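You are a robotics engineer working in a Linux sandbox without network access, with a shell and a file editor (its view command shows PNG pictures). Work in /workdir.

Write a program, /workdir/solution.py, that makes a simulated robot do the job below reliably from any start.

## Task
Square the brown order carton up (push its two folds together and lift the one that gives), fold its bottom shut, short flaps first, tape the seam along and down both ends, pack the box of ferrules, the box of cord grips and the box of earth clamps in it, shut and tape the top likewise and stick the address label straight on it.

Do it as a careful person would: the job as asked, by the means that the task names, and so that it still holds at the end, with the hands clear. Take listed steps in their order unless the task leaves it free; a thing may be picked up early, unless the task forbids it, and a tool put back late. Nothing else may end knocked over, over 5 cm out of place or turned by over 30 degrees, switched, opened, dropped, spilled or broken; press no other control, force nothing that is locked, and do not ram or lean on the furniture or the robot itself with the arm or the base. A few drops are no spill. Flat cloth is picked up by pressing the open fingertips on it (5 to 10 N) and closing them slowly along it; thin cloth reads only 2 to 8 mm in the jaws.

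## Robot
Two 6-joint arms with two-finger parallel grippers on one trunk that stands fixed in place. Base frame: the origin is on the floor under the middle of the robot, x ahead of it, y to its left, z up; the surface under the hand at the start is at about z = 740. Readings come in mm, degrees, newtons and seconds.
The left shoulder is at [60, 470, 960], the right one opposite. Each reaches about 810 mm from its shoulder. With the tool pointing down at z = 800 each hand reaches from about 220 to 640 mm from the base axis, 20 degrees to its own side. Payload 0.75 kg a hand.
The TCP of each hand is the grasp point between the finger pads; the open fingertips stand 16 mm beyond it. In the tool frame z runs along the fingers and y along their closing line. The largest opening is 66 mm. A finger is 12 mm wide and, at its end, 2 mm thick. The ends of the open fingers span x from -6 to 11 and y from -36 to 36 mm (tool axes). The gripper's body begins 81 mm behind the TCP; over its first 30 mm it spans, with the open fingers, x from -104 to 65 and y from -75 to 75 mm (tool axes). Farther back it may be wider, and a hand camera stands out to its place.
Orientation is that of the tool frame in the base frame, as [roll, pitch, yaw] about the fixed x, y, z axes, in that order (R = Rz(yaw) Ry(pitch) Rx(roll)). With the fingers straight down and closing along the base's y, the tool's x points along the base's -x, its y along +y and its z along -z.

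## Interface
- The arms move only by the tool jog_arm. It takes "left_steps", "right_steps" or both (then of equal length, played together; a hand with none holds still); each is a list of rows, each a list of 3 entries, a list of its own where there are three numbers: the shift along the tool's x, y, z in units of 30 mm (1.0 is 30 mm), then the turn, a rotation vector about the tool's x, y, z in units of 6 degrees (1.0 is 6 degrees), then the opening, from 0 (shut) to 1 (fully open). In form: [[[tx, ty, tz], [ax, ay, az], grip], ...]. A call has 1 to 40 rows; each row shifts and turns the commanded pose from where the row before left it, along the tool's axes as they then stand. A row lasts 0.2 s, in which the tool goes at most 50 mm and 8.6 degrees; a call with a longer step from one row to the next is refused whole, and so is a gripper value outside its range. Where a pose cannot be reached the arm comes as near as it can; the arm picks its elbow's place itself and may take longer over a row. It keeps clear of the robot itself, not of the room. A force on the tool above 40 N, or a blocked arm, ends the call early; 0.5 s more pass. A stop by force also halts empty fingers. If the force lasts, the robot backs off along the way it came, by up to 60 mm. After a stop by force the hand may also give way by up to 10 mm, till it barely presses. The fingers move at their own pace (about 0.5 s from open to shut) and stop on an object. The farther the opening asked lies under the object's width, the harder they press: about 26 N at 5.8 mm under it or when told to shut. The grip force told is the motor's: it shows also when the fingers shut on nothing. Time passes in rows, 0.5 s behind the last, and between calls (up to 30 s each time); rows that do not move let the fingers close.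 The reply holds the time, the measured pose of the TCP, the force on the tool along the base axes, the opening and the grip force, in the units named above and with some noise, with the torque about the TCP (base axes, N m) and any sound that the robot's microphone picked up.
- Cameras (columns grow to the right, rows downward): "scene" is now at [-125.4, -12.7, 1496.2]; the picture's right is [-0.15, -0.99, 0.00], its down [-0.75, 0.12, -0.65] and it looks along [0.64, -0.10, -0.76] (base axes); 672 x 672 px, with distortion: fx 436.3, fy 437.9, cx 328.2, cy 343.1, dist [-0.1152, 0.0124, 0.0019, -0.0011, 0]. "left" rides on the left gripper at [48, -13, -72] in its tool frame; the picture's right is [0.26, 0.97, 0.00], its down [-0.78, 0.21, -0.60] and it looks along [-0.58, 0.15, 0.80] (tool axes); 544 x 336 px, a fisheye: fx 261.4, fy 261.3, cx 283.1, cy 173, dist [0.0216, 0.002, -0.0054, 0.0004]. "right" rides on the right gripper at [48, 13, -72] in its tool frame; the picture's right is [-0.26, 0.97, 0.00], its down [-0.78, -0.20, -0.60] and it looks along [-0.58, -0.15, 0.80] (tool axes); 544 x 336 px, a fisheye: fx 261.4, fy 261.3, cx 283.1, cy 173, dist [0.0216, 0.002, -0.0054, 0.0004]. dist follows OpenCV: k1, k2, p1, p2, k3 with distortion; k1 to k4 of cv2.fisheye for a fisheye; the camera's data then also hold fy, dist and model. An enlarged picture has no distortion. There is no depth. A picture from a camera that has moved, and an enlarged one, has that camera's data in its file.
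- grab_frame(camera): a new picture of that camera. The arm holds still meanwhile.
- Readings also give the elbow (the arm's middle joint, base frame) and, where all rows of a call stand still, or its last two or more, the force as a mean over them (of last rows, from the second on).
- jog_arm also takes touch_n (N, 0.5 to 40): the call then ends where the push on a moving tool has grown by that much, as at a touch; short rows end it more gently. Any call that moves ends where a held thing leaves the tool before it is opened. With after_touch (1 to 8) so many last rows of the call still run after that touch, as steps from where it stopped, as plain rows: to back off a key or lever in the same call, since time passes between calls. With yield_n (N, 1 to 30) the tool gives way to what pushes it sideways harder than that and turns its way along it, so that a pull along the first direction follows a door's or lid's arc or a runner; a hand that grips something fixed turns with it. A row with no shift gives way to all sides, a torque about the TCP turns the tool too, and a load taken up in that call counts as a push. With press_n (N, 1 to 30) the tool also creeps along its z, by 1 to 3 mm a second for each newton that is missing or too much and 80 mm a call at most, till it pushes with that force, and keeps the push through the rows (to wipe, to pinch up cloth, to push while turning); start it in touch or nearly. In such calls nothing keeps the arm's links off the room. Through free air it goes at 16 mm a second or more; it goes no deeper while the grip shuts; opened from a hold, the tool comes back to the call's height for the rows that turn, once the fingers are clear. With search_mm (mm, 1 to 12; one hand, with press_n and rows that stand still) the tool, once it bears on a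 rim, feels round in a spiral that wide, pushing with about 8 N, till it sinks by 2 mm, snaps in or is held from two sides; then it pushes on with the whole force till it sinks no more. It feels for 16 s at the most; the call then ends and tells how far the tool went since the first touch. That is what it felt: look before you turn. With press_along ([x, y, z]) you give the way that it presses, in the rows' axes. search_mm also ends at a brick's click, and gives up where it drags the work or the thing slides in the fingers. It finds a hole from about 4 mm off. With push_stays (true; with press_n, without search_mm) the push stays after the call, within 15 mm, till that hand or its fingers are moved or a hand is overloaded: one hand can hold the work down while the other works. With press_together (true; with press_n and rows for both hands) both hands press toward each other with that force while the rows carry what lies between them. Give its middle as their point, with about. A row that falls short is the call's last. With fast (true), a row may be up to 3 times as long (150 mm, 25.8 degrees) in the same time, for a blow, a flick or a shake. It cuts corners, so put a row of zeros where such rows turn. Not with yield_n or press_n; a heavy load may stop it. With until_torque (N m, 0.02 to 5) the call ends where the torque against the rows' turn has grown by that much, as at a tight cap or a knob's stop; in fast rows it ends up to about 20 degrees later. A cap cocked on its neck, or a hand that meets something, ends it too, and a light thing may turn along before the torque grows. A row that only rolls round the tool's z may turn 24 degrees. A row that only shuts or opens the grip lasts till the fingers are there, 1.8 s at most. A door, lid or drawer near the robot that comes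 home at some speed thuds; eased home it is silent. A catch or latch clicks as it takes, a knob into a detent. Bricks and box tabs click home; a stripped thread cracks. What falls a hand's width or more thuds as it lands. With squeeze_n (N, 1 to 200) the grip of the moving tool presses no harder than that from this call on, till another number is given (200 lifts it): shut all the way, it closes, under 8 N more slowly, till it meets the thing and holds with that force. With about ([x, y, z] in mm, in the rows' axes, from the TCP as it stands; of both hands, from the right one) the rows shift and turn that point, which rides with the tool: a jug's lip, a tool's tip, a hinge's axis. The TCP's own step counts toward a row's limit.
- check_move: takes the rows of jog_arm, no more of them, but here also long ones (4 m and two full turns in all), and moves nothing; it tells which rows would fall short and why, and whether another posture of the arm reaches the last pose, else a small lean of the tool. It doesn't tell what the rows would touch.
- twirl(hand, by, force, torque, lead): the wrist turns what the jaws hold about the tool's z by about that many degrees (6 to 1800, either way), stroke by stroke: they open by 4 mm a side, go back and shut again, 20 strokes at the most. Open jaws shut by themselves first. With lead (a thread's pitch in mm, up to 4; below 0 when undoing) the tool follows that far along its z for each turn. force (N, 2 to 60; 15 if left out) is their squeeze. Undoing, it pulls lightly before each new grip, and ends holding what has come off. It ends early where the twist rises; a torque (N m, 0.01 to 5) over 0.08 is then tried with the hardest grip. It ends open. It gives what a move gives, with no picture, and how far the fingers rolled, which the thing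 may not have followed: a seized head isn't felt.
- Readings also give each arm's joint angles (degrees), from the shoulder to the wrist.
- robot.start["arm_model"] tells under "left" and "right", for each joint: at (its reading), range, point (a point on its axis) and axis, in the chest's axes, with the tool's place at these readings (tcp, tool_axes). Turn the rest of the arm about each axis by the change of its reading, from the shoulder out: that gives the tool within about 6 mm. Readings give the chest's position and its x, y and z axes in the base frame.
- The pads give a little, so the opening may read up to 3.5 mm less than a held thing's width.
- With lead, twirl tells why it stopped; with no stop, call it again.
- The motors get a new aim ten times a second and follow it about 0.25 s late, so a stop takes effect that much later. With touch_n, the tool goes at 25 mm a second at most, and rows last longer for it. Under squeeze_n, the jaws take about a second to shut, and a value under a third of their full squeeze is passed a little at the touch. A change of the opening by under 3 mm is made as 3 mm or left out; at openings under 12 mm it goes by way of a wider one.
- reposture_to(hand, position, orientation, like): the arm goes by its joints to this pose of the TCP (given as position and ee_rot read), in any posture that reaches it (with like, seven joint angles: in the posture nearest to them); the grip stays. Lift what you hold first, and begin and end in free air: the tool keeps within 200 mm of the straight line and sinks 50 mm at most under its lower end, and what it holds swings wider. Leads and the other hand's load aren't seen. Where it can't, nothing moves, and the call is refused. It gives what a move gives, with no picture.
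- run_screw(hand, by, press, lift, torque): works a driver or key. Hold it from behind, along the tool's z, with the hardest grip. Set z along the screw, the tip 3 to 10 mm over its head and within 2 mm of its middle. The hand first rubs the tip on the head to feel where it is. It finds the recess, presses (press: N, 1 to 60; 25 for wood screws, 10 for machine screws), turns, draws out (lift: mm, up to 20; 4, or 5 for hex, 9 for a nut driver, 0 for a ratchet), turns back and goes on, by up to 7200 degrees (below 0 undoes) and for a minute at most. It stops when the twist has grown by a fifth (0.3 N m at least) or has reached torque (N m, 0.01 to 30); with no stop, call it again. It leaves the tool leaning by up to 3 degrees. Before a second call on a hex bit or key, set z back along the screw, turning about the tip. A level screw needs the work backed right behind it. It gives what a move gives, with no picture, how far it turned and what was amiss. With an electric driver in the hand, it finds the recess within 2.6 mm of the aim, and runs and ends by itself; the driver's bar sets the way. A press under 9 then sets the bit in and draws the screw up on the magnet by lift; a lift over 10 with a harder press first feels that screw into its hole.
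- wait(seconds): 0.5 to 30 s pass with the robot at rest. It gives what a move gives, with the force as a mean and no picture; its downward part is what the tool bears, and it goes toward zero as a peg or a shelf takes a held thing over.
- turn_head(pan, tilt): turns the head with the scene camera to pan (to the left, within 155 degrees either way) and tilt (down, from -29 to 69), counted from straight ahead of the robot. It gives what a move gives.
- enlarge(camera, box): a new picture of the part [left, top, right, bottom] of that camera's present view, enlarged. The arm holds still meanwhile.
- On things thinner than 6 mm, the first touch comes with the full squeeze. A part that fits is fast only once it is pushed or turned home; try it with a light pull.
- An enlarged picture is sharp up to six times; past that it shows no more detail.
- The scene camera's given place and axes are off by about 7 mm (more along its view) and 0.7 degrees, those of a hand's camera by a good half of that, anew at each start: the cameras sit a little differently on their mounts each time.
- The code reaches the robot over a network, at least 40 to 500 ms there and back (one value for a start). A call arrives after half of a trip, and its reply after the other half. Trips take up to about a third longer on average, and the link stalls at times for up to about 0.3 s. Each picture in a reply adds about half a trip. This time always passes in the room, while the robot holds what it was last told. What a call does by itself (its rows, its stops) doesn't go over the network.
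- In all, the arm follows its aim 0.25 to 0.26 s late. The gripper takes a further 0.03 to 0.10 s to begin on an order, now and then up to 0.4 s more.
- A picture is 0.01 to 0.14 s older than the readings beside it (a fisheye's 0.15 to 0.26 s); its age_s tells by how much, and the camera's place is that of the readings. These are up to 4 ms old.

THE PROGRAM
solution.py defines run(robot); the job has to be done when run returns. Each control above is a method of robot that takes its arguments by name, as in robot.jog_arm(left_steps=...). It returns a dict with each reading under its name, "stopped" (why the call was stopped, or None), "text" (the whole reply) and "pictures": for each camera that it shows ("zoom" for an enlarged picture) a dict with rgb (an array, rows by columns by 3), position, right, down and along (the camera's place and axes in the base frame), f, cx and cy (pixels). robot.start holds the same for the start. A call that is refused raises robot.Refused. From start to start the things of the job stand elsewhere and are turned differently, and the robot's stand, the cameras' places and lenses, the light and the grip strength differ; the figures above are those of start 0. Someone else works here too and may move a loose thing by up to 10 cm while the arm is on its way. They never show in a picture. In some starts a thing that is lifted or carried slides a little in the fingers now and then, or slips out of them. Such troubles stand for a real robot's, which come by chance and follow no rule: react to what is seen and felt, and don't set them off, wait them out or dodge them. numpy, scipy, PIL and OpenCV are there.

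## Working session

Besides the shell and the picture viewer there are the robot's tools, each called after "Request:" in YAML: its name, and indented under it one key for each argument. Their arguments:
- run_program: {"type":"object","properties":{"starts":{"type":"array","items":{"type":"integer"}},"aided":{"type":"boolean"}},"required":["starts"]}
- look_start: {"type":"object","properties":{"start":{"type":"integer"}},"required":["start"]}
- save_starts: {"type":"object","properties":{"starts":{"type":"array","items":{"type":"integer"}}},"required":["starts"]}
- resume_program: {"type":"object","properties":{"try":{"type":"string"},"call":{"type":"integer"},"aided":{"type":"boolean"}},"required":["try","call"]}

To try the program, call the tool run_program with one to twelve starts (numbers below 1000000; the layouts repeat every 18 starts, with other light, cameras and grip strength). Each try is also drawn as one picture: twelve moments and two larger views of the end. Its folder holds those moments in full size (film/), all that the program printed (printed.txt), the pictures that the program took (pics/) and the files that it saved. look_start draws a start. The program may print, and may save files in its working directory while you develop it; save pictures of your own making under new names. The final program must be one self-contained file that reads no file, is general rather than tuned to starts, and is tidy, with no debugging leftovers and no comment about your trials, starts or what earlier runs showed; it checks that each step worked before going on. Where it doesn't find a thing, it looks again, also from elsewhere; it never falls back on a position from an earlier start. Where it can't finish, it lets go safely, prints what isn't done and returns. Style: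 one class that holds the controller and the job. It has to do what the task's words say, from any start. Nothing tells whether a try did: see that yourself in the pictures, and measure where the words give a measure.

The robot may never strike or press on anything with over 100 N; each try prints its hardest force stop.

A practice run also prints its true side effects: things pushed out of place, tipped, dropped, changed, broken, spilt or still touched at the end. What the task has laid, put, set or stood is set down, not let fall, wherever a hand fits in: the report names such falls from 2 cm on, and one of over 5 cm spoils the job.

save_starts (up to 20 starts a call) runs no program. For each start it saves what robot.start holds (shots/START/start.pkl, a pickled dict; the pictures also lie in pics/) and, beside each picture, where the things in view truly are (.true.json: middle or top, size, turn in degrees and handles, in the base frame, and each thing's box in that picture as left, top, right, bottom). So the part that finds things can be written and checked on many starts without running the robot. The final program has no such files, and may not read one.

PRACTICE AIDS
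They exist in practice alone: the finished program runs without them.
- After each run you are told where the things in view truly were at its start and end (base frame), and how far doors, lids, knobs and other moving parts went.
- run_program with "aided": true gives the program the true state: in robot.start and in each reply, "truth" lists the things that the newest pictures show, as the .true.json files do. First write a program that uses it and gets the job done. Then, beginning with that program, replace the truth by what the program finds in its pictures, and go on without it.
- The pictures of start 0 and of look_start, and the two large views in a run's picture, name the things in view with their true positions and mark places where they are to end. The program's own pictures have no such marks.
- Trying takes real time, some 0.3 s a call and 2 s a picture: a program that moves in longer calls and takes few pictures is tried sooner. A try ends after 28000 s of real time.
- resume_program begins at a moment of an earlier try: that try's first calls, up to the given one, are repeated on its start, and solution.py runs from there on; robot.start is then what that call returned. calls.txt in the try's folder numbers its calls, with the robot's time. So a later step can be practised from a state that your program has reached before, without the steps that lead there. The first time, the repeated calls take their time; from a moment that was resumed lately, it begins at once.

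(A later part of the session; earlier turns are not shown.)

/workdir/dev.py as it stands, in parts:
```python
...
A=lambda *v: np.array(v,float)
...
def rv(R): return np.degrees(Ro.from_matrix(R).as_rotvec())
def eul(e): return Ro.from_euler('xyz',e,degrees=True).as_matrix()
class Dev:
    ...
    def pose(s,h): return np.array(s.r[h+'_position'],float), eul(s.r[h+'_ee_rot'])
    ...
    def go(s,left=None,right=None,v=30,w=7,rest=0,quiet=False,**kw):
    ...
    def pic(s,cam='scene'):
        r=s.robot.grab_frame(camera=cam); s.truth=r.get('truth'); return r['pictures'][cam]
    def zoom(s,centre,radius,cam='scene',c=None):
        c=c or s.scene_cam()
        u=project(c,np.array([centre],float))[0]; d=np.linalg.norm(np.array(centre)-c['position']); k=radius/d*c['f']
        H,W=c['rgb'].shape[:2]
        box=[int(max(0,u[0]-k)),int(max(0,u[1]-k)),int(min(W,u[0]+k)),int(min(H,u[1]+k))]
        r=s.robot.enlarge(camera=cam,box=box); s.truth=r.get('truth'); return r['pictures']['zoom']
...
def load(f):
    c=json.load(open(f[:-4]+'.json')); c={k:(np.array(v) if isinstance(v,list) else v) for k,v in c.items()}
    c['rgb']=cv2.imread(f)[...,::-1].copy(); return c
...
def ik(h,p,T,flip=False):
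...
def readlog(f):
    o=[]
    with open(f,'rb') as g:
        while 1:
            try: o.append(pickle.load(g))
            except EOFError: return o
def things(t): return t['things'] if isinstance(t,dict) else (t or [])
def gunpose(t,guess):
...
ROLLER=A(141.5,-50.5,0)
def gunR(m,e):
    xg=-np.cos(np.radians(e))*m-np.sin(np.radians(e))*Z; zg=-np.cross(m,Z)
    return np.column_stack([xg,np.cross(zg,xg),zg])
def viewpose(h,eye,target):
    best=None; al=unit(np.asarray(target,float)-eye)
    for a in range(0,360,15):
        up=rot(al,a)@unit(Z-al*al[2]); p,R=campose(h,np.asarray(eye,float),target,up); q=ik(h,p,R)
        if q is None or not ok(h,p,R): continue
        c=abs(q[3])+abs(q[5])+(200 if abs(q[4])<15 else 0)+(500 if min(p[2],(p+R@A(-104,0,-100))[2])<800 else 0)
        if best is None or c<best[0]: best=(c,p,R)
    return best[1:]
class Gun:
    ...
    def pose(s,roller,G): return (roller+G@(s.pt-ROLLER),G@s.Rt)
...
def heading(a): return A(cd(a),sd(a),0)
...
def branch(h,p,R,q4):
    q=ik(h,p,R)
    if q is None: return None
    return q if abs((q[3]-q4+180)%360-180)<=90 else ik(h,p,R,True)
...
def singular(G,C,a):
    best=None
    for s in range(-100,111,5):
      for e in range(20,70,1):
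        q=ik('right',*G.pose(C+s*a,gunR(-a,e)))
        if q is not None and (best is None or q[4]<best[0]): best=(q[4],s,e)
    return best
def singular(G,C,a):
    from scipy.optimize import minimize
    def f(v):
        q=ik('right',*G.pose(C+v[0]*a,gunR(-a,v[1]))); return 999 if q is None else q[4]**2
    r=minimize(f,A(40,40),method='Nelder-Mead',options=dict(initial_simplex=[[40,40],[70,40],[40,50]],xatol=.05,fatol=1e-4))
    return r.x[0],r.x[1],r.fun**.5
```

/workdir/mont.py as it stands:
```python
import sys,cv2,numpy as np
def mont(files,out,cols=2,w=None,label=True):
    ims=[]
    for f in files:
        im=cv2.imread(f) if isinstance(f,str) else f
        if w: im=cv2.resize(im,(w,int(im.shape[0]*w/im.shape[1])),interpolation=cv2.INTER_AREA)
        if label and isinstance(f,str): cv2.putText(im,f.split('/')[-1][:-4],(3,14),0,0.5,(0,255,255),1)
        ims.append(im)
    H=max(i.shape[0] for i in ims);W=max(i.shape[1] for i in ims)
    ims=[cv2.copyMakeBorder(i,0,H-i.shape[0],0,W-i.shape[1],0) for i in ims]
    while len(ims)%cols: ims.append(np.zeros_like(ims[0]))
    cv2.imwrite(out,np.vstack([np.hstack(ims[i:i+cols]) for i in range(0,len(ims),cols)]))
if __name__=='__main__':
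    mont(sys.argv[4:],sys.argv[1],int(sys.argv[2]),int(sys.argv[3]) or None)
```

Request:
resume_program:
  try: "057_start3"
  call: 190
  aided: true

```text
start 3: the program ran to its end; ended at 399 s after 25 calls; force stops 0; side effects: oc carton back bottom is still touched; oc gun is still touched; picture: runs/064_start3/film.png
truly, at the start (base frame, mm): brown order carton middle [385.0, -100.0, 742.0], turned -75.0 degrees; box of ferrules middle [299.0, 115.0, 765.0], turned -87.0 degrees; brown order carton inside top [337.0, -113.0, 813.0], turned -75.0 degrees; box of cord grips middle [391.0, 115.0, 766.0], turned -94.0 degrees; box of earth clamps middle [483.0, 115.0, 764.0], turned -88.0 degrees; address label middle [470.0, 266.0, 815.0], turned -87.0 degrees; order tray middle [391.0, 115.0, 745.0], turned -90.0 degrees; brown order carton left bottom flap middle [293.0, -93.0, 748.0], turned to 0.0 degrees (shut 90.0, open 0.0); brown order carton front bottom flap middle [297.0, -124.0, 742.0], turned to 0.0 degrees (shut 90.0, open 0.0); brown order carton left wall middle [377.0, -71.0, 748.0], turned to 2.0 degrees (shut 90.0, open 0.0); label feeder middle [503.0, 268.0, 777.0], turned -87.0 degrees; brown order carton left top flap middle [462.0, -48.0, 748.0], turned to 0.0 degrees (shut 90.0, open 0.0); brown order carton back bottom flap middle [333.0, -259.0, 751.0], turned to 0.0 degrees (shut 90.0, open 0.0); brown order carton front top flap middle [473.0, -76.0, 742.0], turned to 0.0 degrees (shut 90.0, open 0.0); brown order carton back wall middle [421.0, -235.0, 751.0], turned to 178.0 degrees (shut 90.0, open 0.0); brown order carton back top flap middle [510.0, -211.0, 751.0], turned to 0.0 degrees (shut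 90.0, open 0.0)
truly, at the end (base frame, mm): brown order carton middle [403.0, -79.0, 866.0], turned 173.0 degrees; box of ferrules middle [299.0, 115.0, 765.0], turned -87.0 degrees; brown order carton inside top [394.0, -150.0, 916.0], turned 173.0 degrees; box of cord grips middle [391.0, 115.0, 766.0], turned -94.0 degrees; box of earth clamps middle [483.0, 115.0, 764.0], turned -88.0 degrees; address label middle [470.0, 266.0, 815.0], turned -87.0 degrees; brown order carton right bottom flap middle [325.0, -143.0, 918.0], turned to 90.0 degrees (shut 90.0, open 0.0); green tape gun middle [511.0, -163.0, 1083.0], turned -8.0 degrees; brown order carton right wall middle [290.0, -137.0, 866.0], turned to 87.2 degrees (shut 90.0, open 0.0); brown order carton back bottom flap middle [384.0, -185.0, 922.0], turned to 90.4 degrees (shut 90.0, open 0.0); brown order carton front bottom flap middle [399.0, -114.0, 922.0], turned to 90.3 degrees (shut 90.0, open 0.0); brown order carton back wall middle [379.0, -220.0, 866.0], turned to 92.8 degrees (shut 90.0, open 0.0); brown order carton left bottom flap middle [457.0, -156.0, 918.0], turned to 90.1 degrees (shut 90.0, open 0.0); brown order carton right top flap middle [290.0, -137.0, 779.0], turned to -0.0 degrees (shut 90.0, open 0.0); brown order carton back top flap middle [380.0, -217.0, 775.0], turned to 4.6 degrees (shut 90.0, open 0.0); brown order carton front top flap middle [403.0, -80.0, 775.0], turned to 2.6 degrees (shut 90.0, open 0.0)
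truly, parts that move: brown order carton left bottom flap turns from 90 (shut) to 0 (open) degrees: 0 at the start, 0 to 90.1 on the way, 90.1 at the end; brown order carton front bottom flap turns from 90 (shut) to 0 (open) degrees: 0 at the start, 0 to 90.3 on the way, 90.3 at the end; brown order carton left wall turns from 90 (shut) to 0 (open) degrees: 2 at the start, 2 to 87.2 on the way, 87.2 at the end; brown order carton left top flap turns from 90 (shut) to 0 (open) degrees: 0 at the start, 0 to 0 on the way, 0 at the end; brown order carton back bottom flap turns from 90 (shut) to 0 (open) degrees: 0 at the start, 0 to 90.4 on the way, 90.4 at the end; brown order carton front top flap turns from 90 (shut) to 0 (open) degrees: 0 at the start, 0 to 2.7 on the way, 2.6 at the end; brown order carton back wall turns from 90 (shut) to 0 (open) degrees: 178 at the start, 92.8 to 178 on the way, 92.8 at the end; brown order carton back top flap turns from 90 (shut) to 0 (open) degrees: 0 at the start, 0 to 4.9 on the way, 4.6 at the end
state restored (0.8000000000000256, '354.3_42_323.pkl')
   roller [26.2  6.9 97.9] e 47 C [ 395.2 -144.5] 173.0 [50.4, 50.1] F [-3.2, -4.1, -7.9] [-2.1, 0.4, 0.0] [ 50 -22 110   8  28 120]
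t374 L p [ 321.6 -143.1  947.7] err [ 1.5 -4.9 32.2] [-2.8 -0.6  0.1] F [ 1.5 -2.8 14. ] w 0.0 15.3 q [57 41 74 88 37 75]
   roller [125.4   3.7  87.8] e 70 C [ 394.2 -150.5] 173.0 [88.7, 90.3] F [-3.3, -0.9, -4.2] [1.5, -2.8, 14.0] [ 25  11  64  33  67 109]
   roller [130.5  -1.  -42. ] e 91 C [ 394.2 -150.5] 173.0 [88.7, 90.3] F [-0.5, 1.1, -1.7] [1.5, -2.2, 14.8] [ 18  31  56  44  74 108]
   roller [122.7  -0.6 -48.8] e 93 C [ 394.2 -150.5] 173.0 [88.7, 90.3] F [-13.0, -3.4, -7.7] [0.5, -1.6, 14.2] [ 18  33  55  44  76 108]
   roller [115.1  -4.8 -59.6] e 94 C [ 394.2 -150.5] 173.0 [88.7, 90.3] F [16.3, 3.6, -0.8] [0.3, -1.6, 14.1] [ 18  32  58  44  75 108]
   roller [113.9  -5.3 -58.8] e 93 C [ 394.2 -150.5] 173.0 [88.7, 90.3] F [17.8, 4.2, -2.6] [-0.6, -0.9, 14.8] [ 18  31  61  44  74 106]
   roller [115.4   0.4 -22. ] e 92 C [ 394.2 -150.5] 173.0 [88.7, 90.3] F [-4.2, -2.5, -9.0] [-0.7, -1.6, 15.1] [ 18  30  54  43  78 111]
   roller [104.    5.4  10.6] e 92 C [ 394.2 -150.5] 173.0 [88.7, 90.3] F [-1.2, -0.9, -8.5] [0.5, 0.1, 14.4] [ 20  30  48  42  81 117]
   ! heard: rip
   roller [89.5  2.   8.4] e 81 C [ 394.2 -150.5] 173.0 [90.3, 90.4] F [8.8, 2.3, 7.1] [0.0, -0.2, 13.8] [ 23  12  77  41  63 104]
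(np.float64(94.63107326952013), np.float64(35.91768900259922), np.float64(0.0029986298358943096)) [5.3 2.9 3.8]
```

```bash
cd /workdir; cat > tapelib.py <<'E'
from dev import *
class T:
    def __init__(s,robot,top=927):
        s.d=Dev(robot); s.G=Gun(s.d); s.top=top
        s.G.pt,s.G.Rt,s.k=pickle.load(open('/workdir/v/g.pkl','rb'))
    def look(s,fit=False,at=A(380,-150,960),rad=230):
        d,G=s.d,s.G
        d.zoom(at,rad)
        T={x['name'].replace('brown order carton','').strip():x for x in things(d.truth)}
        c=T['']; a=heading(c['yaw']+180); b=np.cross(Z,a); C=A(*c['centre'])-72*b; C[2]=s.top
        p,R=d.pose('right'); c,Gm=gunpose(d.truth,R@G.Rt.T)
        if fit: G.Rt=Gm.T@R; G.pt=Gm.T@(p-c)
        r=np.array([a,b,Z])@(c+Gm@ROLLER-C)
        print('   roller',r,'e %.0f'%np.degrees(np.arctan2(-Gm[2,0],Gm[2,1])),'C',C[:2],T['']['yaw'],[T[k+' bottom flap']['now'] for k in('front','back') if k+' bottom flap' in T],'F',d.r['right_contact_force'],d.r['left_contact_force'],np.round(d.q('right')).astype(int))
        s.C,s.a,s.b,s.r=C,a,b,r
        return r
    def at(s,x,z,e):
        k=s.k; return s.G.pose(s.C+(x+k[0])*s.a+k[1]*s.b+(z+k[2])*Z,gunR(-s.a,e))
    def to(s,x,z,e,v=8,w=3): s.d.go(right=s.at(x,z,e),v=v,w=w,rest=2,quiet=True)
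    def step(s,x,z,e):
        s.to(x,z,e); r=s.look(); s.k[1]-=r[1]*0.7
E
cat > solution.py <<'E'
import sys; sys.path.insert(0,'/workdir')
from tapelib import *
def run(robot):
    t=T(robot); d=t.d; t.look(); a,b,k=t.a,t.b,t.k
    t.step(85,0,65)
    s,e,_=singular(t.G,t.C+k[0]*a+k[1]*b+k[2]*Z,a)
    d.go(right=[t.at(85+(s-85)*u,0,65+(e+8-65)*u) for u in np.linspace(0,1,8)[1:]],v=10,w=3,rest=2,quiet=True); t.look()
    d.go(right=[t.at(s,0,e+x) for x in (5,2.5,-2.5,-5,-8)],v=30,w=6,rest=2,quiet=True); t.look()
    t.step(65,0,e-7)
    t.step(35,0,e-6)
    t.step(0,0,e-6)
    p,R=d.cmd['left']
    d.go(left=[(p+50*Z,R),(p+50*Z+68*b+20*a,R),(p+68*b+20*a,R)],v=8,rest=2); t.look()
    t.step(-40,0,27)
    t.step(-80,0,23)
    t.step(-122,0,20)
    t.to(-122,-8,20); t.step(-102,-10,20)
    t.step(-102,-30,20)
    t.step(-102,-60,20)
    t.to(-170,-50,20); t.look(); 
E
```

```text
(no output)
```

Request:
resume_program:
  try: "064_start3"
  call: 215
  aided: true

```text
start 3: the program ran to its end; ended at 446 s after 31 calls; force stops 0; side effects: oc carton front bottom is still touched; oc gun is still touched; picture: runs/065_start3/film.png
truly, at the start (base frame, mm): brown order carton middle [385.0, -100.0, 742.0], turned -75.0 degrees; box of ferrules middle [299.0, 115.0, 765.0], turned -87.0 degrees; brown order carton inside top [337.0, -113.0, 813.0], turned -75.0 degrees; box of cord grips middle [391.0, 115.0, 766.0], turned -94.0 degrees; box of earth clamps middle [483.0, 115.0, 764.0], turned -88.0 degrees; address label middle [470.0, 266.0, 815.0], turned -87.0 degrees; order tray middle [391.0, 115.0, 745.0], turned -90.0 degrees; brown order carton left bottom flap middle [293.0, -93.0, 748.0], turned to 0.0 degrees (shut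 90.0, open 0.0); brown order carton front bottom flap middle [297.0, -124.0, 742.0], turned to 0.0 degrees (shut 90.0, open 0.0); brown order carton left wall middle [377.0, -71.0, 748.0], turned to 2.0 degrees (shut 90.0, open 0.0); label feeder middle [503.0, 268.0, 777.0], turned -87.0 degrees; brown order carton left top flap middle [462.0, -48.0, 748.0], turned to 0.0 degrees (shut 90.0, open 0.0); brown order carton back bottom flap middle [333.0, -259.0, 751.0], turned to 0.0 degrees (shut 90.0, open 0.0); brown order carton front top flap middle [473.0, -76.0, 742.0], turned to 0.0 degrees (shut 90.0, open 0.0); brown order carton back wall middle [421.0, -235.0, 751.0], turned to 178.0 degrees (shut 90.0, open 0.0); brown order carton back top flap middle [510.0, -211.0, 751.0], turned to 0.0 degrees (shut 90.0, open 0.0)
truly, at the end (base frame, mm): brown order carton middle [417.0, -79.0, 866.0], turned 169.0 degrees; box of ferrules middle [299.0, 115.0, 765.0], turned -87.0 degrees; brown order carton inside top [403.0, -150.0, 916.0], turned 169.0 degrees; box of cord grips middle [391.0, 115.0, 766.0], turned -94.0 degrees; box of earth clamps middle [483.0, 115.0, 764.0], turned -88.0 degrees; address label middle [470.0, 266.0, 815.0], turned -87.0 degrees; brown order carton right bottom flap middle [337.0, -137.0, 918.0], turned to 90.3 degrees (shut 90.0, open 0.0); green tape gun middle [135.0, -82.0, 962.0], turned -35.0 degrees; brown order carton front bottom flap middle [410.0, -114.0, 922.0], turned to 90.4 degrees (shut 90.0, open 0.0); brown order carton right wall middle [302.0, -129.0, 866.0], turned to 88.8 degrees (shut 90.0, open 0.0); brown order carton back bottom flap middle [393.0, -185.0, 923.0], turned to 88.9 degrees (shut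 90.0, open 0.0); brown order carton left bottom flap middle [467.0, -162.0, 918.0], turned to 90.1 degrees (shut 90.0, open 0.0); brown order carton back wall middle [386.0, -220.0, 866.0], turned to 91.2 degrees (shut 90.0, open 0.0); brown order carton right top flap middle [302.0, -129.0, 779.0], turned to -0.0 degrees (shut 90.0, open 0.0); brown order carton front top flap middle [417.0, -79.0, 775.0], turned to -0.9 degrees (shut 90.0, open 0.0); brown order carton left wall middle [501.0, -170.0, 866.0], turned to 88.8 degrees (shut 90.0, open 0.0)
truly, parts that move: brown order carton left bottom flap turns from 90 (shut) to 0 (open) degrees: 0 at the start, 0 to 91.4 on the way, 90.1 at the end; brown order carton front bottom flap turns from 90 (shut) to 0 (open) degrees: 0 at the start, 0 to 90.4 on the way, 90.4 at the end; brown order carton left wall turns from 90 (shut) to 0 (open) degrees: 2 at the start, 2 to 88.9 on the way, 88.8 at the end; brown order carton left top flap turns from 90 (shut) to 0 (open) degrees: 0 at the start, 0 to 0 on the way, 0 at the end; brown order carton back bottom flap turns from 90 (shut) to 0 (open) degrees: 0 at the start, 0 to 90.5 on the way, 88.9 at the end; brown order carton front top flap turns from 90 (shut) to 0 (open) degrees: 0 at the start, -8.8 to 2.7 on the way, -0.9 at the end; brown order carton back wall turns from 90 (shut) to 0 (open) degrees: 178 at the start, 91.1 to 178 on the way, 91.2 at the end; brown order carton back top flap turns from 90 (shut) to 0 (open) degrees: 0 at the start, -0.3 to 5.6 on the way, -0.3 at the end
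state restored (0.8999999999999773, '398.6_-143_489.pkl')
   roller [91.   1.8  8.1] e 81 C [ 394.2 -150.5] 173.0 [90.3, 90.4] F [9.2, 2.7, 7.1] [-0.2, -1.0, 13.5] [ 23  12  77  41  63 104]
   roller [88.3  1.4  8.3] e 66 C [ 394.2 -150.5] 173.0 [90.3, 90.4] F [5.6, 2.3, 5.7] [-0.7, -0.7, 14.2] [30 -1 96 38 44 95]
   roller [112.   -7.4  -0. ] e 43 C [ 394.2 -150.5] 173.0 [88.7, 90.3] F [8.2, 4.9, -0.1] [0.4, -0.4, 15.1] [ 40 -10 119  35  13  83]
   roller [109.6 -13.3  -1. ] e 28 C [ 394.2 -150.5] 173.0 [88.7, 90.3] F [3.2, 0.8, 0.8] [0.3, -0.4, 14.5] [ 50 -12 134  31 -14  81]
   roller [105.4 -13.6  13. ] e 23 C [ 387.5 -148.6] 174.0 [88.3, 90.4] F [9.8, 4.8, -2.6] [-2.1, 0.6, 15.5] [ 54 -14 135  47 -16  66]
   roller [97.2 -9.9 33.7] e 18 C [ 371.5 -146.6] 174.0 [88.9, 90.3] F [11.3, 3.7, -1.1] [-4.2, 2.3, 14.7] [ 62 -16 136  64 -21  51]
   roller [ 14.6 -27.1  10.1] e 28 C [ 394.2 -152.5] 173.0 [89.6, 90.5] F [12.5, -1.4, 2.5] [-7.2, 3.2, 12.8] [ 73 -17 137  78 -32  45]
   ! heard: snap
t424 L p [353.3 -77.5 948.6] err [ 5.  -4.3 33.1] [-3.1 -1.1  0.5] F [ 1.3 -2.2 15.3] w 0.0 15.6 q [49 35 86 92 43 66]
   roller [ -9.2 -21.7  11.5] e 27 C [ 395.8 -143.2] 167.0 [90.3, 89.9] F [-0.7, 0.2, 1.3] [1.3, -2.2, 15.3] [ 77 -18 137  78 -31  44]
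   ! heard: rip
   roller [-23.8  -0.6  11.9] e 23 C [ 395.8 -143.2] 167.0 [90.4, 89.0] F [0.3, -5.6, 0.6] [0.9, -1.0, 16.4] [ 86  -5 128  83 -46  44]
   ! heard: rip
   roller [-63.8  -1.3  12. ] e 19 C [ 395.8 -143.2] 167.0 [90.4, 89.0] F [2.3, -6.3, 0.1] [0.1, -1.4, 17.3] [ 96   0 127  84 -57  46]
   ! heard: rip
   roller [-118.6   -0.7   -9.1] e 22 C [ 395.8 -143.2] 167.0 [90.4, 89.0] F [1.3, -5.6, -3.3] [1.4, -1.8, 17.3] [104   5 124  88 -64  50]
   ! heard: rip
   roller [-119.    -0.   -11.2] e 20 C [ 395.8 -143.2] 167.0 [90.4, 89.0] F [-8.4, 8.4, -1.9] [0.2, -1.0, 17.5] [103   6 125  84 -62  52]
   roller [-120.    -0.5  -11.9] e 17 C [ 394.8 -147.2] 167.0 [90.4, 88.9] F [-8.3, 6.1, 6.2] [0.6, 0.0, 15.7] [103   7 126  80 -62  54]
   roller [-119.9    0.8  -11.4] e 7 C [ 401.3 -159.7] 169.0 [90.3, 88.9] F [-6.9, 6.1, 6.3] [0.3, -0.6, 16.0] [103  12 128  78 -64  59]
   ! heard: snap
   roller [-177.9  -37.8  -66.2] e 23 C [ 403.3 -149.7] 169.0 [90.4, 88.9] F [2.0, -2.3, -5.7] [-0.8, 0.0, 17.6] [112  12 128  87 -69  62]
```

```bash
cd /workdir; python3 mont.py v/a.png 3 640 $(ls runs/065_start3/pics/*.png | tail -6)
```

```text
(no output)
```

View /workdir/v/a.png

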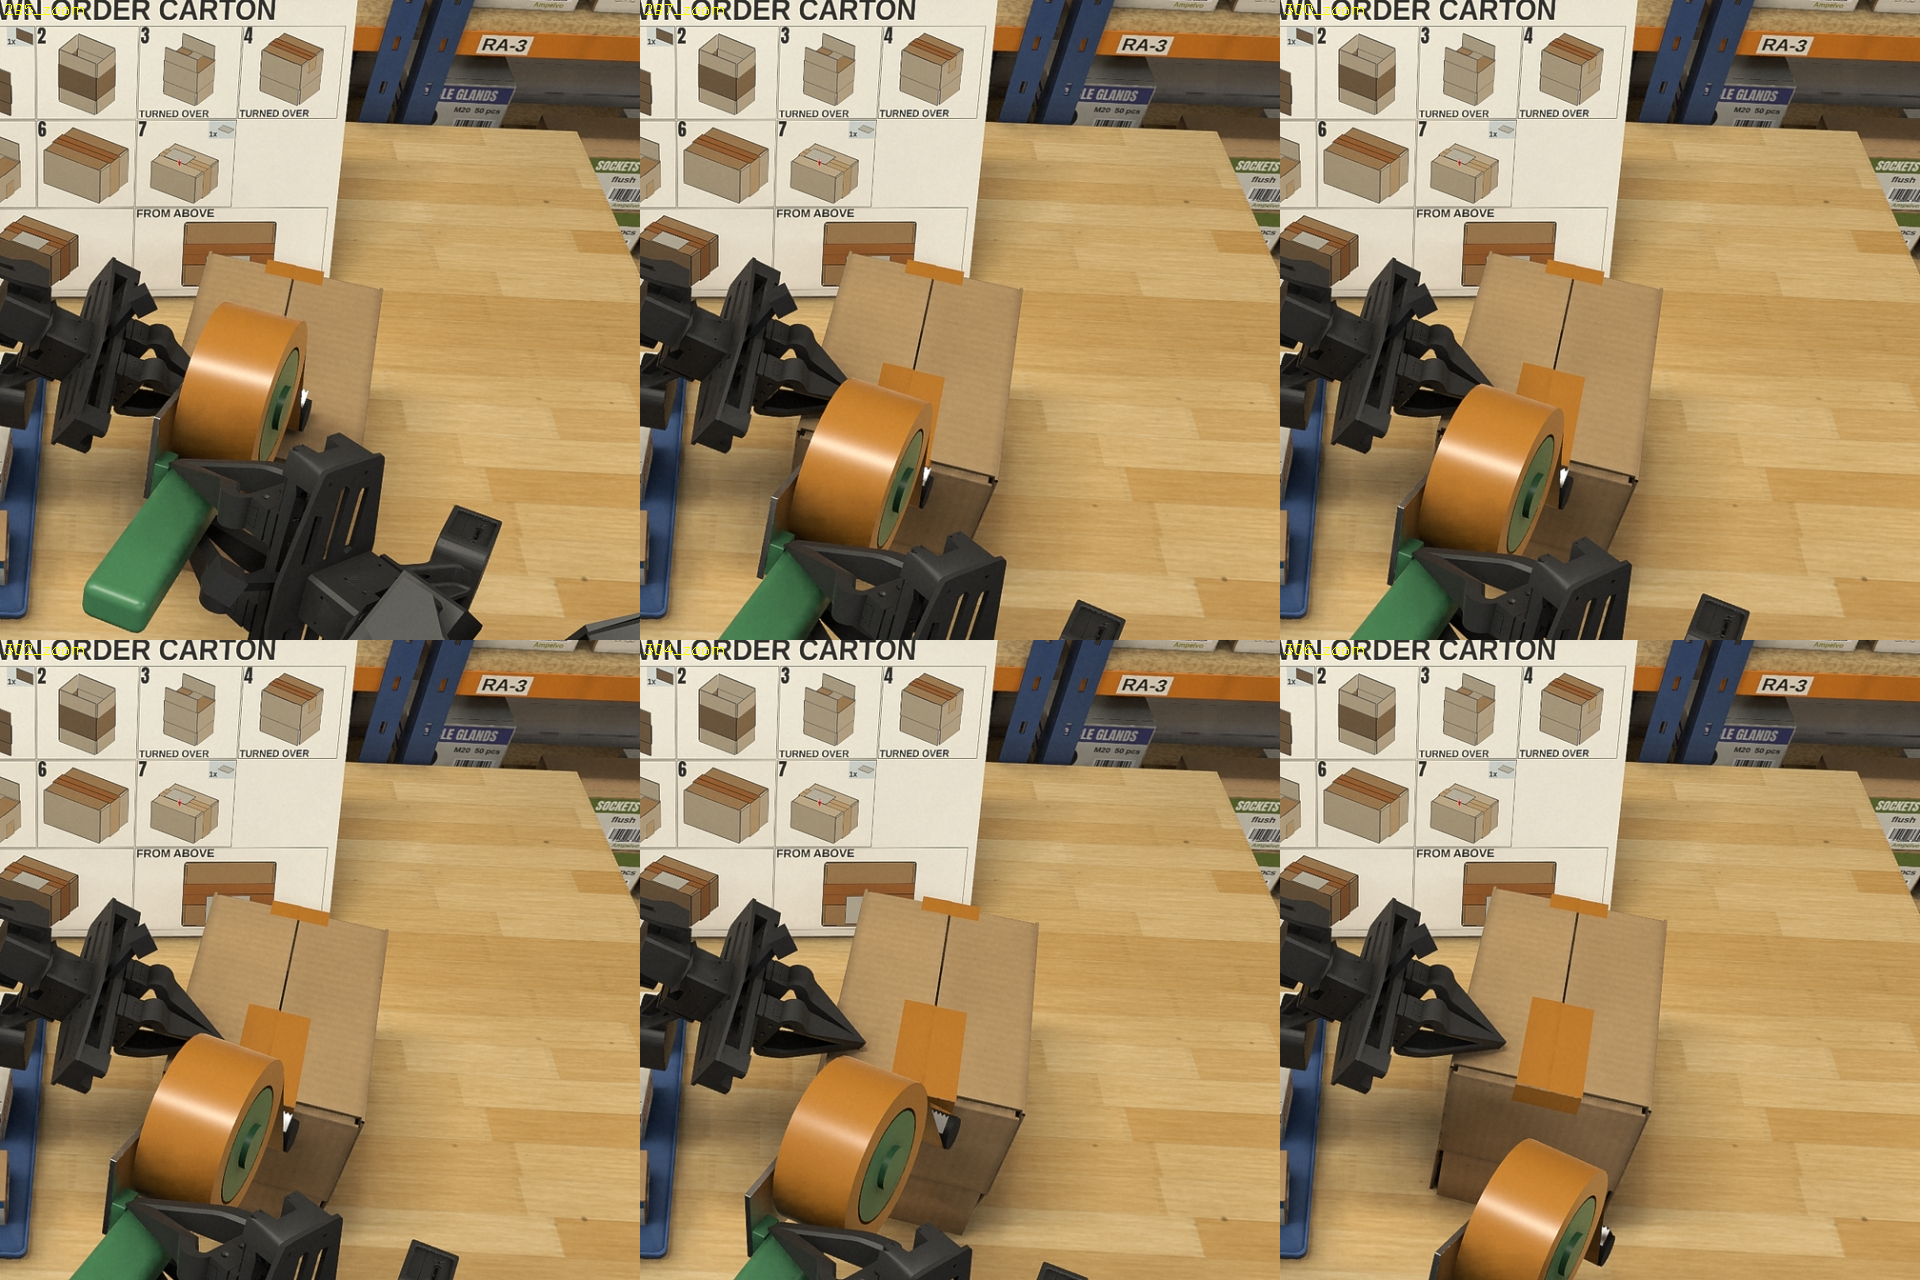

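```bash
cd /workdir
cat > solution.py <<'E'
import sys; sys.path.insert(0,'/workdir')
from tapelib import *
def run(robot):
    t=T(robot); d=t.d; t.look(); a,b,k=t.a,t.b,t.k
    p,R=d.cmd['left']; d.go(left=(p-8*Z,R),v=5,rest=2,quiet=True)
    t.to(85,25,80); t.to(130,20,82); t.to(130,-40,92); t.look()
    print('press'); t.step(108,-40,98); t.step(98,-40,98); t.step(88,-40,98)
    print('up'); t.step(92,-15,98); t.step(95,5,96)
    print('down'); t.step(100,-20,98); t.step(100,-50,98)
    t.to(130,-40,92); t.to(130,60,75)
    d.go(left=[(p+80*Z,R),(p+80*Z+150*b,R,1)],v=10,quiet=True)
    d.goq(left=viewpose('left',A(600,20,960),A(490,-165,900)),quiet=True); d.pic('left')
E
python3 - <<'E'
from dev import *
print(viewpose('left',A(600,20,960),A(490,-165,900)))
G=Gun(None); G.pt,G.Rt,k=pickle.load(open('/workdir/v/g.pkl','rb'))
C,a=A(394,-150,927),heading(-7)
for s,z,e in ((130,20,82),(130,-40,92),(108,-40,98),(95,5,96),(130,60,75)): print(ik('right',*G.pose(C+(s+5)*a+(z+4)*Z,gunR(-a,e))))
E
```

```text
(array([559.7, -53.6, 935.2]), array([[ 1. ,  0.1,  0.1],
       [ 0.1, -0.5, -0.9],
       [-0. ,  0.9, -0.5]]))
[ 19.9  23.7  55.9  39.7  74.  109. ]
[ 17.2  35.   49.2  44.   78.7 110.4]
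[ 16.7  37.7  45.7  45.8  83.3 114.7]
[ 17.8  33.2  44.4  44.4  85.4 118.2]
[ 22.2  17.1  58.9  36.1  71.  108.5]
```

Request:
resume_program:
  try: "064_start3"
  call: 215
  aided: true

```text
start 3: the program ran to its end; ended at 446 s after 26 calls; force stops 0; side effects: oc gun is still touched; oc carton front bottom is still touched; picture: runs/066_start3/film.png
truly, at the start (base frame, mm): brown order carton middle [385.0, -100.0, 742.0], turned -75.0 degrees; box of ferrules middle [299.0, 115.0, 765.0], turned -87.0 degrees; brown order carton inside top [337.0, -113.0, 813.0], turned -75.0 degrees; box of cord grips middle [391.0, 115.0, 766.0], turned -94.0 degrees; box of earth clamps middle [483.0, 115.0, 764.0], turned -88.0 degrees; address label middle [470.0, 266.0, 815.0], turned -87.0 degrees; order tray middle [391.0, 115.0, 745.0], turned -90.0 degrees; brown order carton left bottom flap middle [293.0, -93.0, 748.0], turned to 0.0 degrees (shut 90.0, open 0.0); brown order carton front bottom flap middle [297.0, -124.0, 742.0], turned to 0.0 degrees (shut 90.0, open 0.0); brown order carton left wall middle [377.0, -71.0, 748.0], turned to 2.0 degrees (shut 90.0, open 0.0); label feeder middle [503.0, 268.0, 777.0], turned -87.0 degrees; brown order carton left top flap middle [462.0, -48.0, 748.0], turned to 0.0 degrees (shut 90.0, open 0.0); brown order carton back bottom flap middle [333.0, -259.0, 751.0], turned to 0.0 degrees (shut 90.0, open 0.0); brown order carton front top flap middle [473.0, -76.0, 742.0], turned to 0.0 degrees (shut 90.0, open 0.0); brown order carton back wall middle [421.0, -235.0, 751.0], turned to 178.0 degrees (shut 90.0, open 0.0); brown order carton back top flap middle [510.0, -211.0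, 751.0], turned to 0.0 degrees (shut 90.0, open 0.0)
truly, at the end (base frame, mm): brown order carton middle [617.0, -130.0, 866.0], turned 97.0 degrees; box of ferrules middle [299.0, 115.0, 765.0], turned -87.0 degrees; brown order carton inside top [546.0, -138.0, 915.0], turned 97.0 degrees; box of cord grips middle [391.0, 115.0, 766.0], turned -94.0 degrees; box of earth clamps middle [483.0, 115.0, 764.0], turned -88.0 degrees; address label middle [470.0, 266.0, 815.0], turned -87.0 degrees; brown order carton right bottom flap middle [537.0, -71.0, 917.0], turned to 91.3 degrees (shut 90.0, open 0.0); brown order carton back bottom flap middle [501.0, -139.0, 945.0], turned to 48.8 degrees (shut 90.0, open 0.0); green tape gun middle [550.0, -164.0, 1127.0], turned -8.0 degrees; brown order carton front bottom flap middle [582.0, -134.0, 921.0], turned to 90.5 degrees (shut 90.0, open 0.0); brown order carton right wall middle [534.0, -35.0, 866.0], turned to 88.4 degrees (shut 90.0, open 0.0); brown order carton back wall middle [474.0, -143.0, 866.0], turned to 91.6 degrees (shut 90.0, open 0.0); brown order carton left bottom flap middle [554.0, -202.0, 916.0], turned to 92.2 degrees (shut 90.0, open 0.0); brown order carton left wall middle [557.0, -237.0, 866.0], turned to 88.4 degrees (shut 90.0, open 0.0); brown order carton right top flap middle [533.0, -35.0, 778.0], turned to -0.0 degrees (shut 90.0, open 0.0); brown order carton back top flap middle [470.0, -143.0, 775.0], turned to -4.9 degrees (shut 90.0, open 0.0)
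truly, parts that move: brown order carton left bottom flap turns from 90 (shut) to 0 (open) degrees: 0 at the start, 0 to 92.2 on the way, 92.2 at the end; brown order carton front bottom flap turns from 90 (shut) to 0 (open) degrees: 0 at the start, 0 to 90.5 on the way, 90.5 at the end; brown order carton left wall turns from 90 (shut) to 0 (open) degrees: 2 at the start, 2 to 88.4 on the way, 88.4 at the end; brown order carton left top flap turns from 90 (shut) to 0 (open) degrees: 0 at the start, 0 to 0 on the way, 0 at the end; brown order carton back bottom flap turns from 90 (shut) to 0 (open) degrees: 0 at the start, 0 to 90.4 on the way, 48.8 at the end; brown order carton front top flap turns from 90 (shut) to 0 (open) degrees: 0 at the start, 0 to 2.6 on the way, 2.1 at the end; brown order carton back wall turns from 90 (shut) to 0 (open) degrees: 178 at the start, 91.6 to 178 on the way, 91.6 at the end; brown order carton back top flap turns from 90 (shut) to 0 (open) degrees: 0 at the start, -4.9 to 4.6 on the way, -4.9 at the end
state restored (0.8999999999999773, '398.6_-143_489.pkl')
   roller [91.   1.8  8.1] e 81 C [ 394.2 -150.5] 173.0 [90.3, 90.4] F [9.2, 2.7, 7.1] [-0.2, -1.0, 13.5] [ 23  12  77  41  63 104]
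   ! heard: snap
   roller [130.8  -2.8 -38.8] e 93 C [ 394.2 -150.5] 173.0 [89.0, 90.4] F [-10.6, -2.5, -7.3] [0.1, 0.0, 18.6] [ 17  35  50  44  78 110]
press
   roller [115.7  -6.1 -39.5] e 98 C [ 394.2 -150.5] 173.0 [89.0, 90.4] F [-12.4, -3.4, -6.4] [-0.6, -0.3, 17.9] [ 17  38  46  45  83 114]
   roller [115.6  -7.3 -55.5] e 98 C [ 394.2 -150.5] 173.0 [89.0, 90.4] F [20.6, 4.6, -1.9] [0.3, 1.0, 18.1] [ 17  38  49  45  81 113]
   ! heard: rip
   roller [113.9  -8.4 -55.5] e 96 C [ 394.2 -150.5] 173.0 [89.0, 90.3] F [17.2, 2.8, -2.0] [-0.6, 0.4, 18.3] [ 17  35  53  45  79 111]
up
   roller [115.3   2.8 -17.8] e 95 C [ 393.2 -150.5] 173.0 [89.0, 90.3] F [-11.6, -5.6, -8.7] [-0.4, 1.2, 17.5] [ 18  36  44  45  83 117]
   roller [116.2   2.8  -9.6] e 94 C [ 392.2 -150.5] 173.0 [89.0, 90.4] F [0.1, -1.1, -8.3] [0.2, 0.3, 18.1] [ 18  36  42  44  85 118]
down
   roller [115.1   5.5 -20.3] e 95 C [ 393.2 -149.5] 173.0 [89.0, 90.4] F [-6.1, -1.9, -5.4] [0.4, -0.1, 18.3] [ 18  37  43  45  84 117]
   roller [114.6   0.1 -62.9] e 96 C [ 393.2 -149.5] 173.0 [89.0, 90.4] F [15.0, 2.8, -0.7] [-0.5, 0.0, 17.7] [ 18  37  51  45  80 112]
   ! heard: snap
   ! heard: rip
```

```bash
cd /workdir; python3 mont.py v/a.png 2 700 $(ls runs/066_start3/pics/*.png | tail -2)
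```

```text
(no output)
```

View /workdir/v/a.png

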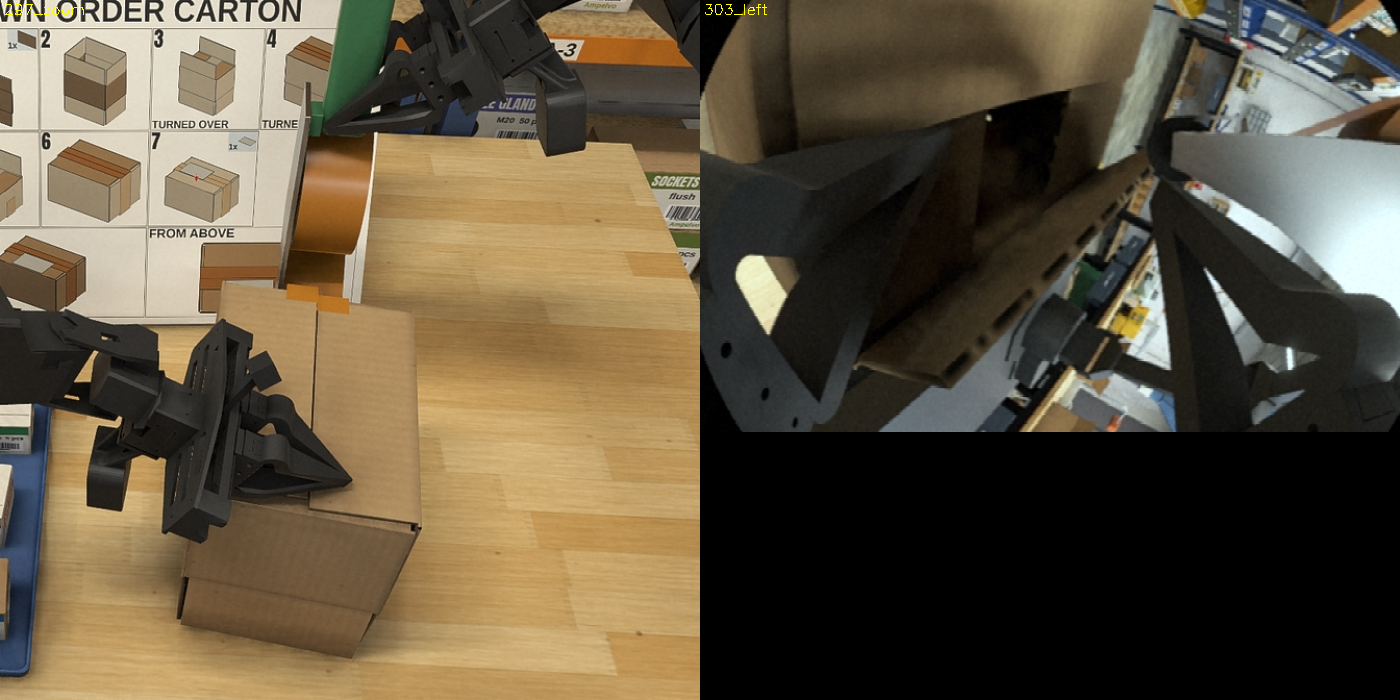

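```bash
cd /workdir; cat > v/an.py <<'E'
import sys; sys.path.insert(0,'/workdir')
from dev import *
for run in sys.argv[1:]:
  print(run)
  for cmd,r in readlog(f'runs/{run}_start3/log.pkl'):
    p,R=cmd['right']; qm=np.delete(r['right_joint angles'],2); q=branch('right',p,R,qm[3])
    if q is None: continue
    Rm=eul(r['right_ee_rot']); h=[l for l in r['text'].split('\n') if 'heard' in l]
    print('%.0f'%r['clock'],'dq',qm-q,'dp',A(*r['right_position'])-p,'dR',rv(Rm@R.T),'M',r['right_moment'],h)
E
python3 v/an.py 061 064 065 066
```

```text
061
358 dq [ 0.  -1.1  2.2 -0.1 -0.7 -0. ] dp [-4.4 -3.5 -6. ] dR [-0.3  0.4 -0.3] M [-0.02, -0.01, -0.09] []
360 dq [ 0.  -1.1  2.1 -0.1 -0.7  0.1] dp [-4.3 -3.4 -5.6] dR [-0.2  0.4 -0.4] M [0.03, 0.0, -0.1] []
362 dq [ 0.  -1.   2.  -0.1 -0.7  0.1] dp [-4.2 -3.4 -5. ] dR [-0.2  0.4 -0.4] M [0.04, -0.01, -0.06] []
366 dq [ 0.  -1.   1.9 -0.1 -0.6  0.1] dp [-4.  -3.2 -4.7] dR [-0.2  0.4 -0.3] M [0.02, 0.04, -0.06] []
369 dq [ 0.  -1.   1.8  0.  -0.6  0.1] dp [-3.8 -3.1 -4.5] dR [-0.2  0.3 -0.3] M [0.01, 0.03, -0.04] []
373 dq [ 0.  -0.9  1.8  0.  -0.6  0.1] dp [-3.8 -2.9 -4.6] dR [-0.2  0.3 -0.3] M [-0.01, 0.03, -0.05] []
376 dq [-0.2 -0.1  1.   0.2 -0.3  0.3] dp [-0.9 -2.6 -6.5] dR [-0.2  0.9 -0.6] M [-0.09, 0.24, 0.04] []
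379 dq [-0.3 -0.9  0.4  0.4 -0.4 -0.6] dp [-0.8 -3.2  5.5] dR [ 0.5 -0.9 -0.2] M [-0.34, 0.16, 0.07] ['heard: rip']
382 dq [-0.2 -1.7  0.1  0.9 -0.8 -1.6] dp [-1.3 -2.5 15.8] dR [ 1.2 -2.5  0.1] M [-0.27, -0.07, 0.08] []
386 dq [-0.4 -1.2  0.   0.4 -1.3 -3.7] dp [ 3.  -3.4 13.4] dR [ 0.4 -4.2  1.1] M [0.04, -0.61, 0.07] []
390 dq [-0.2 -1.1 -0.  -0.3 -1.6 -3.3] dp [ 2.9 -2.2 12.4] dR [ 0.3 -4.4  1.2] M [-0.07, -0.5, 0.05] []
394 dq [-0.3  0.3  2.1 -1.4 -1.   0.9] dp [  3.3  -4.3 -17.4] dR [-1.7  0.5 -1.1] M [0.09, -0.06, -0.11] ['heard: snap, rip']
064
359 dq [-0.1 -1.3  2.8  0.3 -0.8 -0.4] dp [-4.7 -3.2 -5.8] dR [-0.1  0.6 -0.3] M [0.03, 0.03, -0.1] []
361 dq [-0.1 -1.3  2.8  0.3 -0.8 -0.4] dp [-4.4 -3.3 -5.6] dR [-0.1  0.6 -0.3] M [0.08, 0.02, -0.07] []
365 dq [-0.2 -1.2  2.6  0.3 -0.8 -0.4] dp [-4.3 -3.4 -4.9] dR [-0.1  0.5 -0.3] M [0.06, 0.03, -0.05] []
369 dq [-0.2 -1.2  2.5  0.3 -0.8 -0.4] dp [-4.  -3.4 -4.8] dR [-0.1  0.5 -0.3] M [0.04, 0.09, -0.08] []
374 dq [-0.2 -1.1  2.5  0.3 -0.7 -0.4] dp [-3.5 -3.1 -5.1] dR [-0.1  0.5 -0.3] M [0.04, 0.06, -0.04] []
377 dq [-0.1 -0.8  1.8  0.1 -0.3 -0.3] dp [-3.6 -3.1 -4.2] dR [-0.3  0.6 -0.2] M [0.02, -0.02, -0.1] []
380 dq [-0.2 -0.7  1.6 -0.2 -0.1 -0.4] dp [-3.2 -3.3 -4.5] dR [-0.6  0.5  0.1] M [-0.09, -0.02, -0.07] []
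382 dq [-0.  -0.6  1.3 -0.2 -0.4 -0.4] dp [-2.2 -2.2 -2.1] dR [-0.3  0.1 -0. ] M [-0.16, 0.15, 0.12] []
384 dq [ 0.  -0.1  1.  -0.1 -0.  -0.4] dp [-2.7 -0.3 -5. ] dR [-0.4  0.5  0.3] M [0.07, -0.07, -0.1] []
386 dq [-0.4  1.8  0.6 -0.2  0.1 -0.4] dp [  3.2  -3.5 -20.2] dR [-0.9  1.9 -0.1] M [-0.18, 0.14, 0.11] []
388 dq [-1.2  1.8  0.1 -0.2  0.  -1.7] dp [  8.7  -9.7 -18.4] dR [-0.9  0.6 -0.1] M [-0.07, -0.22, 0.14] []
391 dq [-1.2  0.5  1.1 -0.  -0.4 -2.1] dp [  6.   -9.6 -11.3] dR [-0.6 -0.2  0.1] M [0.08, -0.36, -0.09] []
394 dq [-0.3  1.1  1.   0.2 -0.  -0.1] dp [  3.   -1.8 -16.3] dR [-0.6  2.  -0.2] M [0.19, -0.02, -0.08] []
396 dq [-0.3  1.6 -0.   0.1  0.5  0.3] dp [  3.4  -0.9 -14.5] dR [-0.6  2.1 -0.1] M [0.04, 0.25, 0.12] []
399 dq [-0.6 -0.3  0.2  0.9 -0.3 -0.2] dp [ 1.8 -3.3  4.3] dR [ 0.9 -0.1 -0.8] M [-0.03, 0.19, 0.14] ['heard: rip']
065
402 dq [-0.2 -0.4 -0.1  1.5  0.1 -1.3] dp [-1.1  0.1  6.1] dR [ 1.  -0.5  0.4] M [0.05, 0.17, 0.08] []
407 dq [-1.2  0.4  0.   1.  -0.  -3. ] dp [ 6.1 -5.8 -3. ] dR [-1.2 -1.  -0.1] M [-0.16, -0.37, 0.09] []
410 dq [-0.8 -0.3  0.1  0.4  0.1 -0.8] dp [ 3.9 -5.1  1.2] dR [-0.3 -0.4 -0.7] M [-0.1, -0.04, 0.0] []
412 dq [-2.   0.4  0.1 -2.9 -0.6  0. ] dp [11.9 -8.6 -0.6] dR [-1.6 -2.1 -1. ] M [-0.15, -0.67, 0.04] []
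415 dq [-1.7  0.4  0.1 -2.5 -1.4 -1.4] dp [13.4 -7.8  1.2] dR [-2.  -3.4 -1.2] M [-0.07, -0.88, 0.22] []
418 dq [-3.5  0.  -0.  -1.9 -2.2  1.1] dp [ 26.2 -14.9   5.3] dR [ 0.4 -2.  -4.8] M [-0.06, -0.33, -0.13] []
424 dq [ 0.6 -0.2  0.2 -1.8 -1.5  0.1] dp [-0.7 -0.3  4.7] dR [-0.2 -2.2  0.2] M [-0.05, -0.41, -0.12] ['heard: snap']
427 dq [ 0.2 -0.2  0.7 -1.6 -1.  -1.3] dp [ 0.5 -2.8  1.1] dR [-1.6 -2.5  0.6] M [-0.26, -0.36, 0.09] ['heard: rip']
430 dq [ 0.3 -0.1  1.  -1.4 -1.3 -1.6] dp [ 0.6 -4.3  0.2] dR [-1.8 -2.8  0.4] M [-0.31, -0.29, 0.09] ['heard: rip']
433 dq [ 0.5  0.4  0.8 -0.6 -0.5  1.8] dp [-2.2 -2.2 -4.1] dR [ 0.6 -0.  -0.2] M [0.06, 0.21, 0.17] ['heard: rip']
435 dq [ 0.6  0.4  0.2 -0.5 -0.7  0.3] dp [-2.9 -0.6 -1.4] dR [-0.2 -0.7  0.2] M [-0.09, 0.12, -0.06] ['heard: rip']
437 dq [ 3.   1.2 -0.3 -1.1 -1.   0.5] dp [-21.8   7.1  -2. ] dR [-0.1 -1.3  2.9] M [-0.01, -0.08, -0.3] []
439 dq [ 3.   0.  -0.6 -2.1 -0.6 -1.7] dp [-23.4   9.9   9.1] dR [-0.1 -2.6  4.3] M [-0.25, -0.21, 0.05] []
442 dq [ 2.8  0.2 -0.8 -2.  -0.9 -3.5] dp [-22.1  10.5   9.2] dR [-1.5 -3.9  4.6] M [-0.34, -0.42, 0.19] []
445 dq [-0.   1.5  0.6 -0.4 -0.6  2.2] dp [ 1.6 -2.7 -9.7] dR [ 0.1 -0.1 -0.6] M [0.11, 0.28, 0.2] ['heard: snap']
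066
402 dq [-0.5 -0.4  0.3  0.9 -0.4 -0.3] dp [ 1.6 -3.3  4.2] dR [ 0.9 -0.2 -0.8] M [0.0, 0.16, 0.1] []
404 dq [-0.2 -0.6  1.7  0.1 -0.3 -0. ] dp [-3.2 -3.1 -5.8] dR [-0.2  0.9 -0.4] M [0.17, 0.03, -0.12] []
406 dq [-0.2 -0.5  1.5  0.1 -0.1 -0.1] dp [-3.1 -2.2 -4.1] dR [-0.2  0.9 -0.1] M [0.13, -0.02, -0.08] []
409 dq [-0.  -0.5  1.4 -0.3 -0.3 -0.3] dp [-2.7 -1.3 -4.2] dR [-0.5  0.5  0.1] M [-0.1, -0.07, -0.07] ['heard: snap']
411 dq [-0.4 -0.2  0.9 -0.5 -0.2 -1.2] dp [ 0.4 -4.4 -3.5] dR [-0.7 -0.5  0.3] M [-0.09, -0.41, -0.14] []
414 dq [-1.1  1.8  0.1 -0.5 -0.4 -1.8] dp [ 10.  -10.5 -19.5] dR [-1.   0.2 -0.4] M [-0.25, -0.32, 0.12] []
416 dq [-1.8  1.3  0.7 -0.5 -0.7 -2.9] dp [ 12.5 -15.8 -18.3] dR [-0.9 -0.7 -0.4] M [-0.22, -0.54, 0.03] ['heard: rip']
418 dq [-1.2 -0.6  1.9 -0.1 -1.  -2.6] dp [  5.7 -10.7  -3.6] dR [-0.1 -1.5 -0.2] M [0.09, -0.49, -0.08] []
420 dq [-1.1  0.7  1.8 -0.3 -0.7 -2.3] dp [  7.9  -9.8 -16.6] dR [-0.8  0.1 -0.1] M [0.14, -0.44, -0.09] []
423 dq [-0.5 -0.7  1.4 -0.4 -0.6 -1.6] dp [ 2.  -5.9 -1.6] dR [-0.3 -1.   0.1] M [-0.19, -0.33, -0.02] []
425 dq [-0.6  1.   0.9 -0.4 -0.6 -1.8] dp [  4.4  -6.3 -15.6] dR [-0.8  0.1  0.2] M [-0.25, -0.28, 0.06] []
428 dq [-0.4  0.9  1.5  0.4 -0.1 -0.3] dp [  0.1  -2.2 -18.3] dR [-0.4  2.4 -0.2] M [0.1, 0.14, 0.03] []
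432 dq [-0.4  1.3  0.7  0.4  0.1 -0. ] dp [  4.2  -1.4 -16.4] dR [-0.6  2.1 -0.3] M [0.06, 0.28, 0.11] ['heard: snap']
438 dq [-0.4  1.1  0.9  0.4  0.1 -0. ] dp [  3.4  -1.5 -15.6] dR [-0.5  2.  -0.2] M [0.0, 0.2, 0.09] ['heard: rip']
445 dq [-0.9  0.8  1.   0.3 -0.4 -3.1] dp [  7.   -6.3 -12.5] dR [-1.1 -0.8  1. ] M [-0.08, -0.54, 0.16] []
```

```bash
cd /workdir; python3 - <<'E'
import cv2,numpy as np
ims=[]
for n in (297,302,304):
    im=cv2.imread(f'runs/065_start3/pics/{n}_zoom.png'); h=im.shape[0]; im=im[int(h*.66):int(h*.86),int(h*.36):int(h*.56)]
    ims.append(cv2.resize(im,(480,480),interpolation=cv2.INTER_CUBIC))
a=np.hstack(ims)
cv2.imwrite('v/a.png',a); print(h)
E
grep -l "hzoom\|enlarge" runs/0[012]*/solution.py | tr '\n' ' '; ls v | tr '\n' ' '
```

```text
672
runs/002_start0/solution.py runs/022_start0/solution.py runs/023_start0/solution.py runs/024_start0/solution.py a.png an.py b.png g.pkl layouts.png m0.png m1.png 
```

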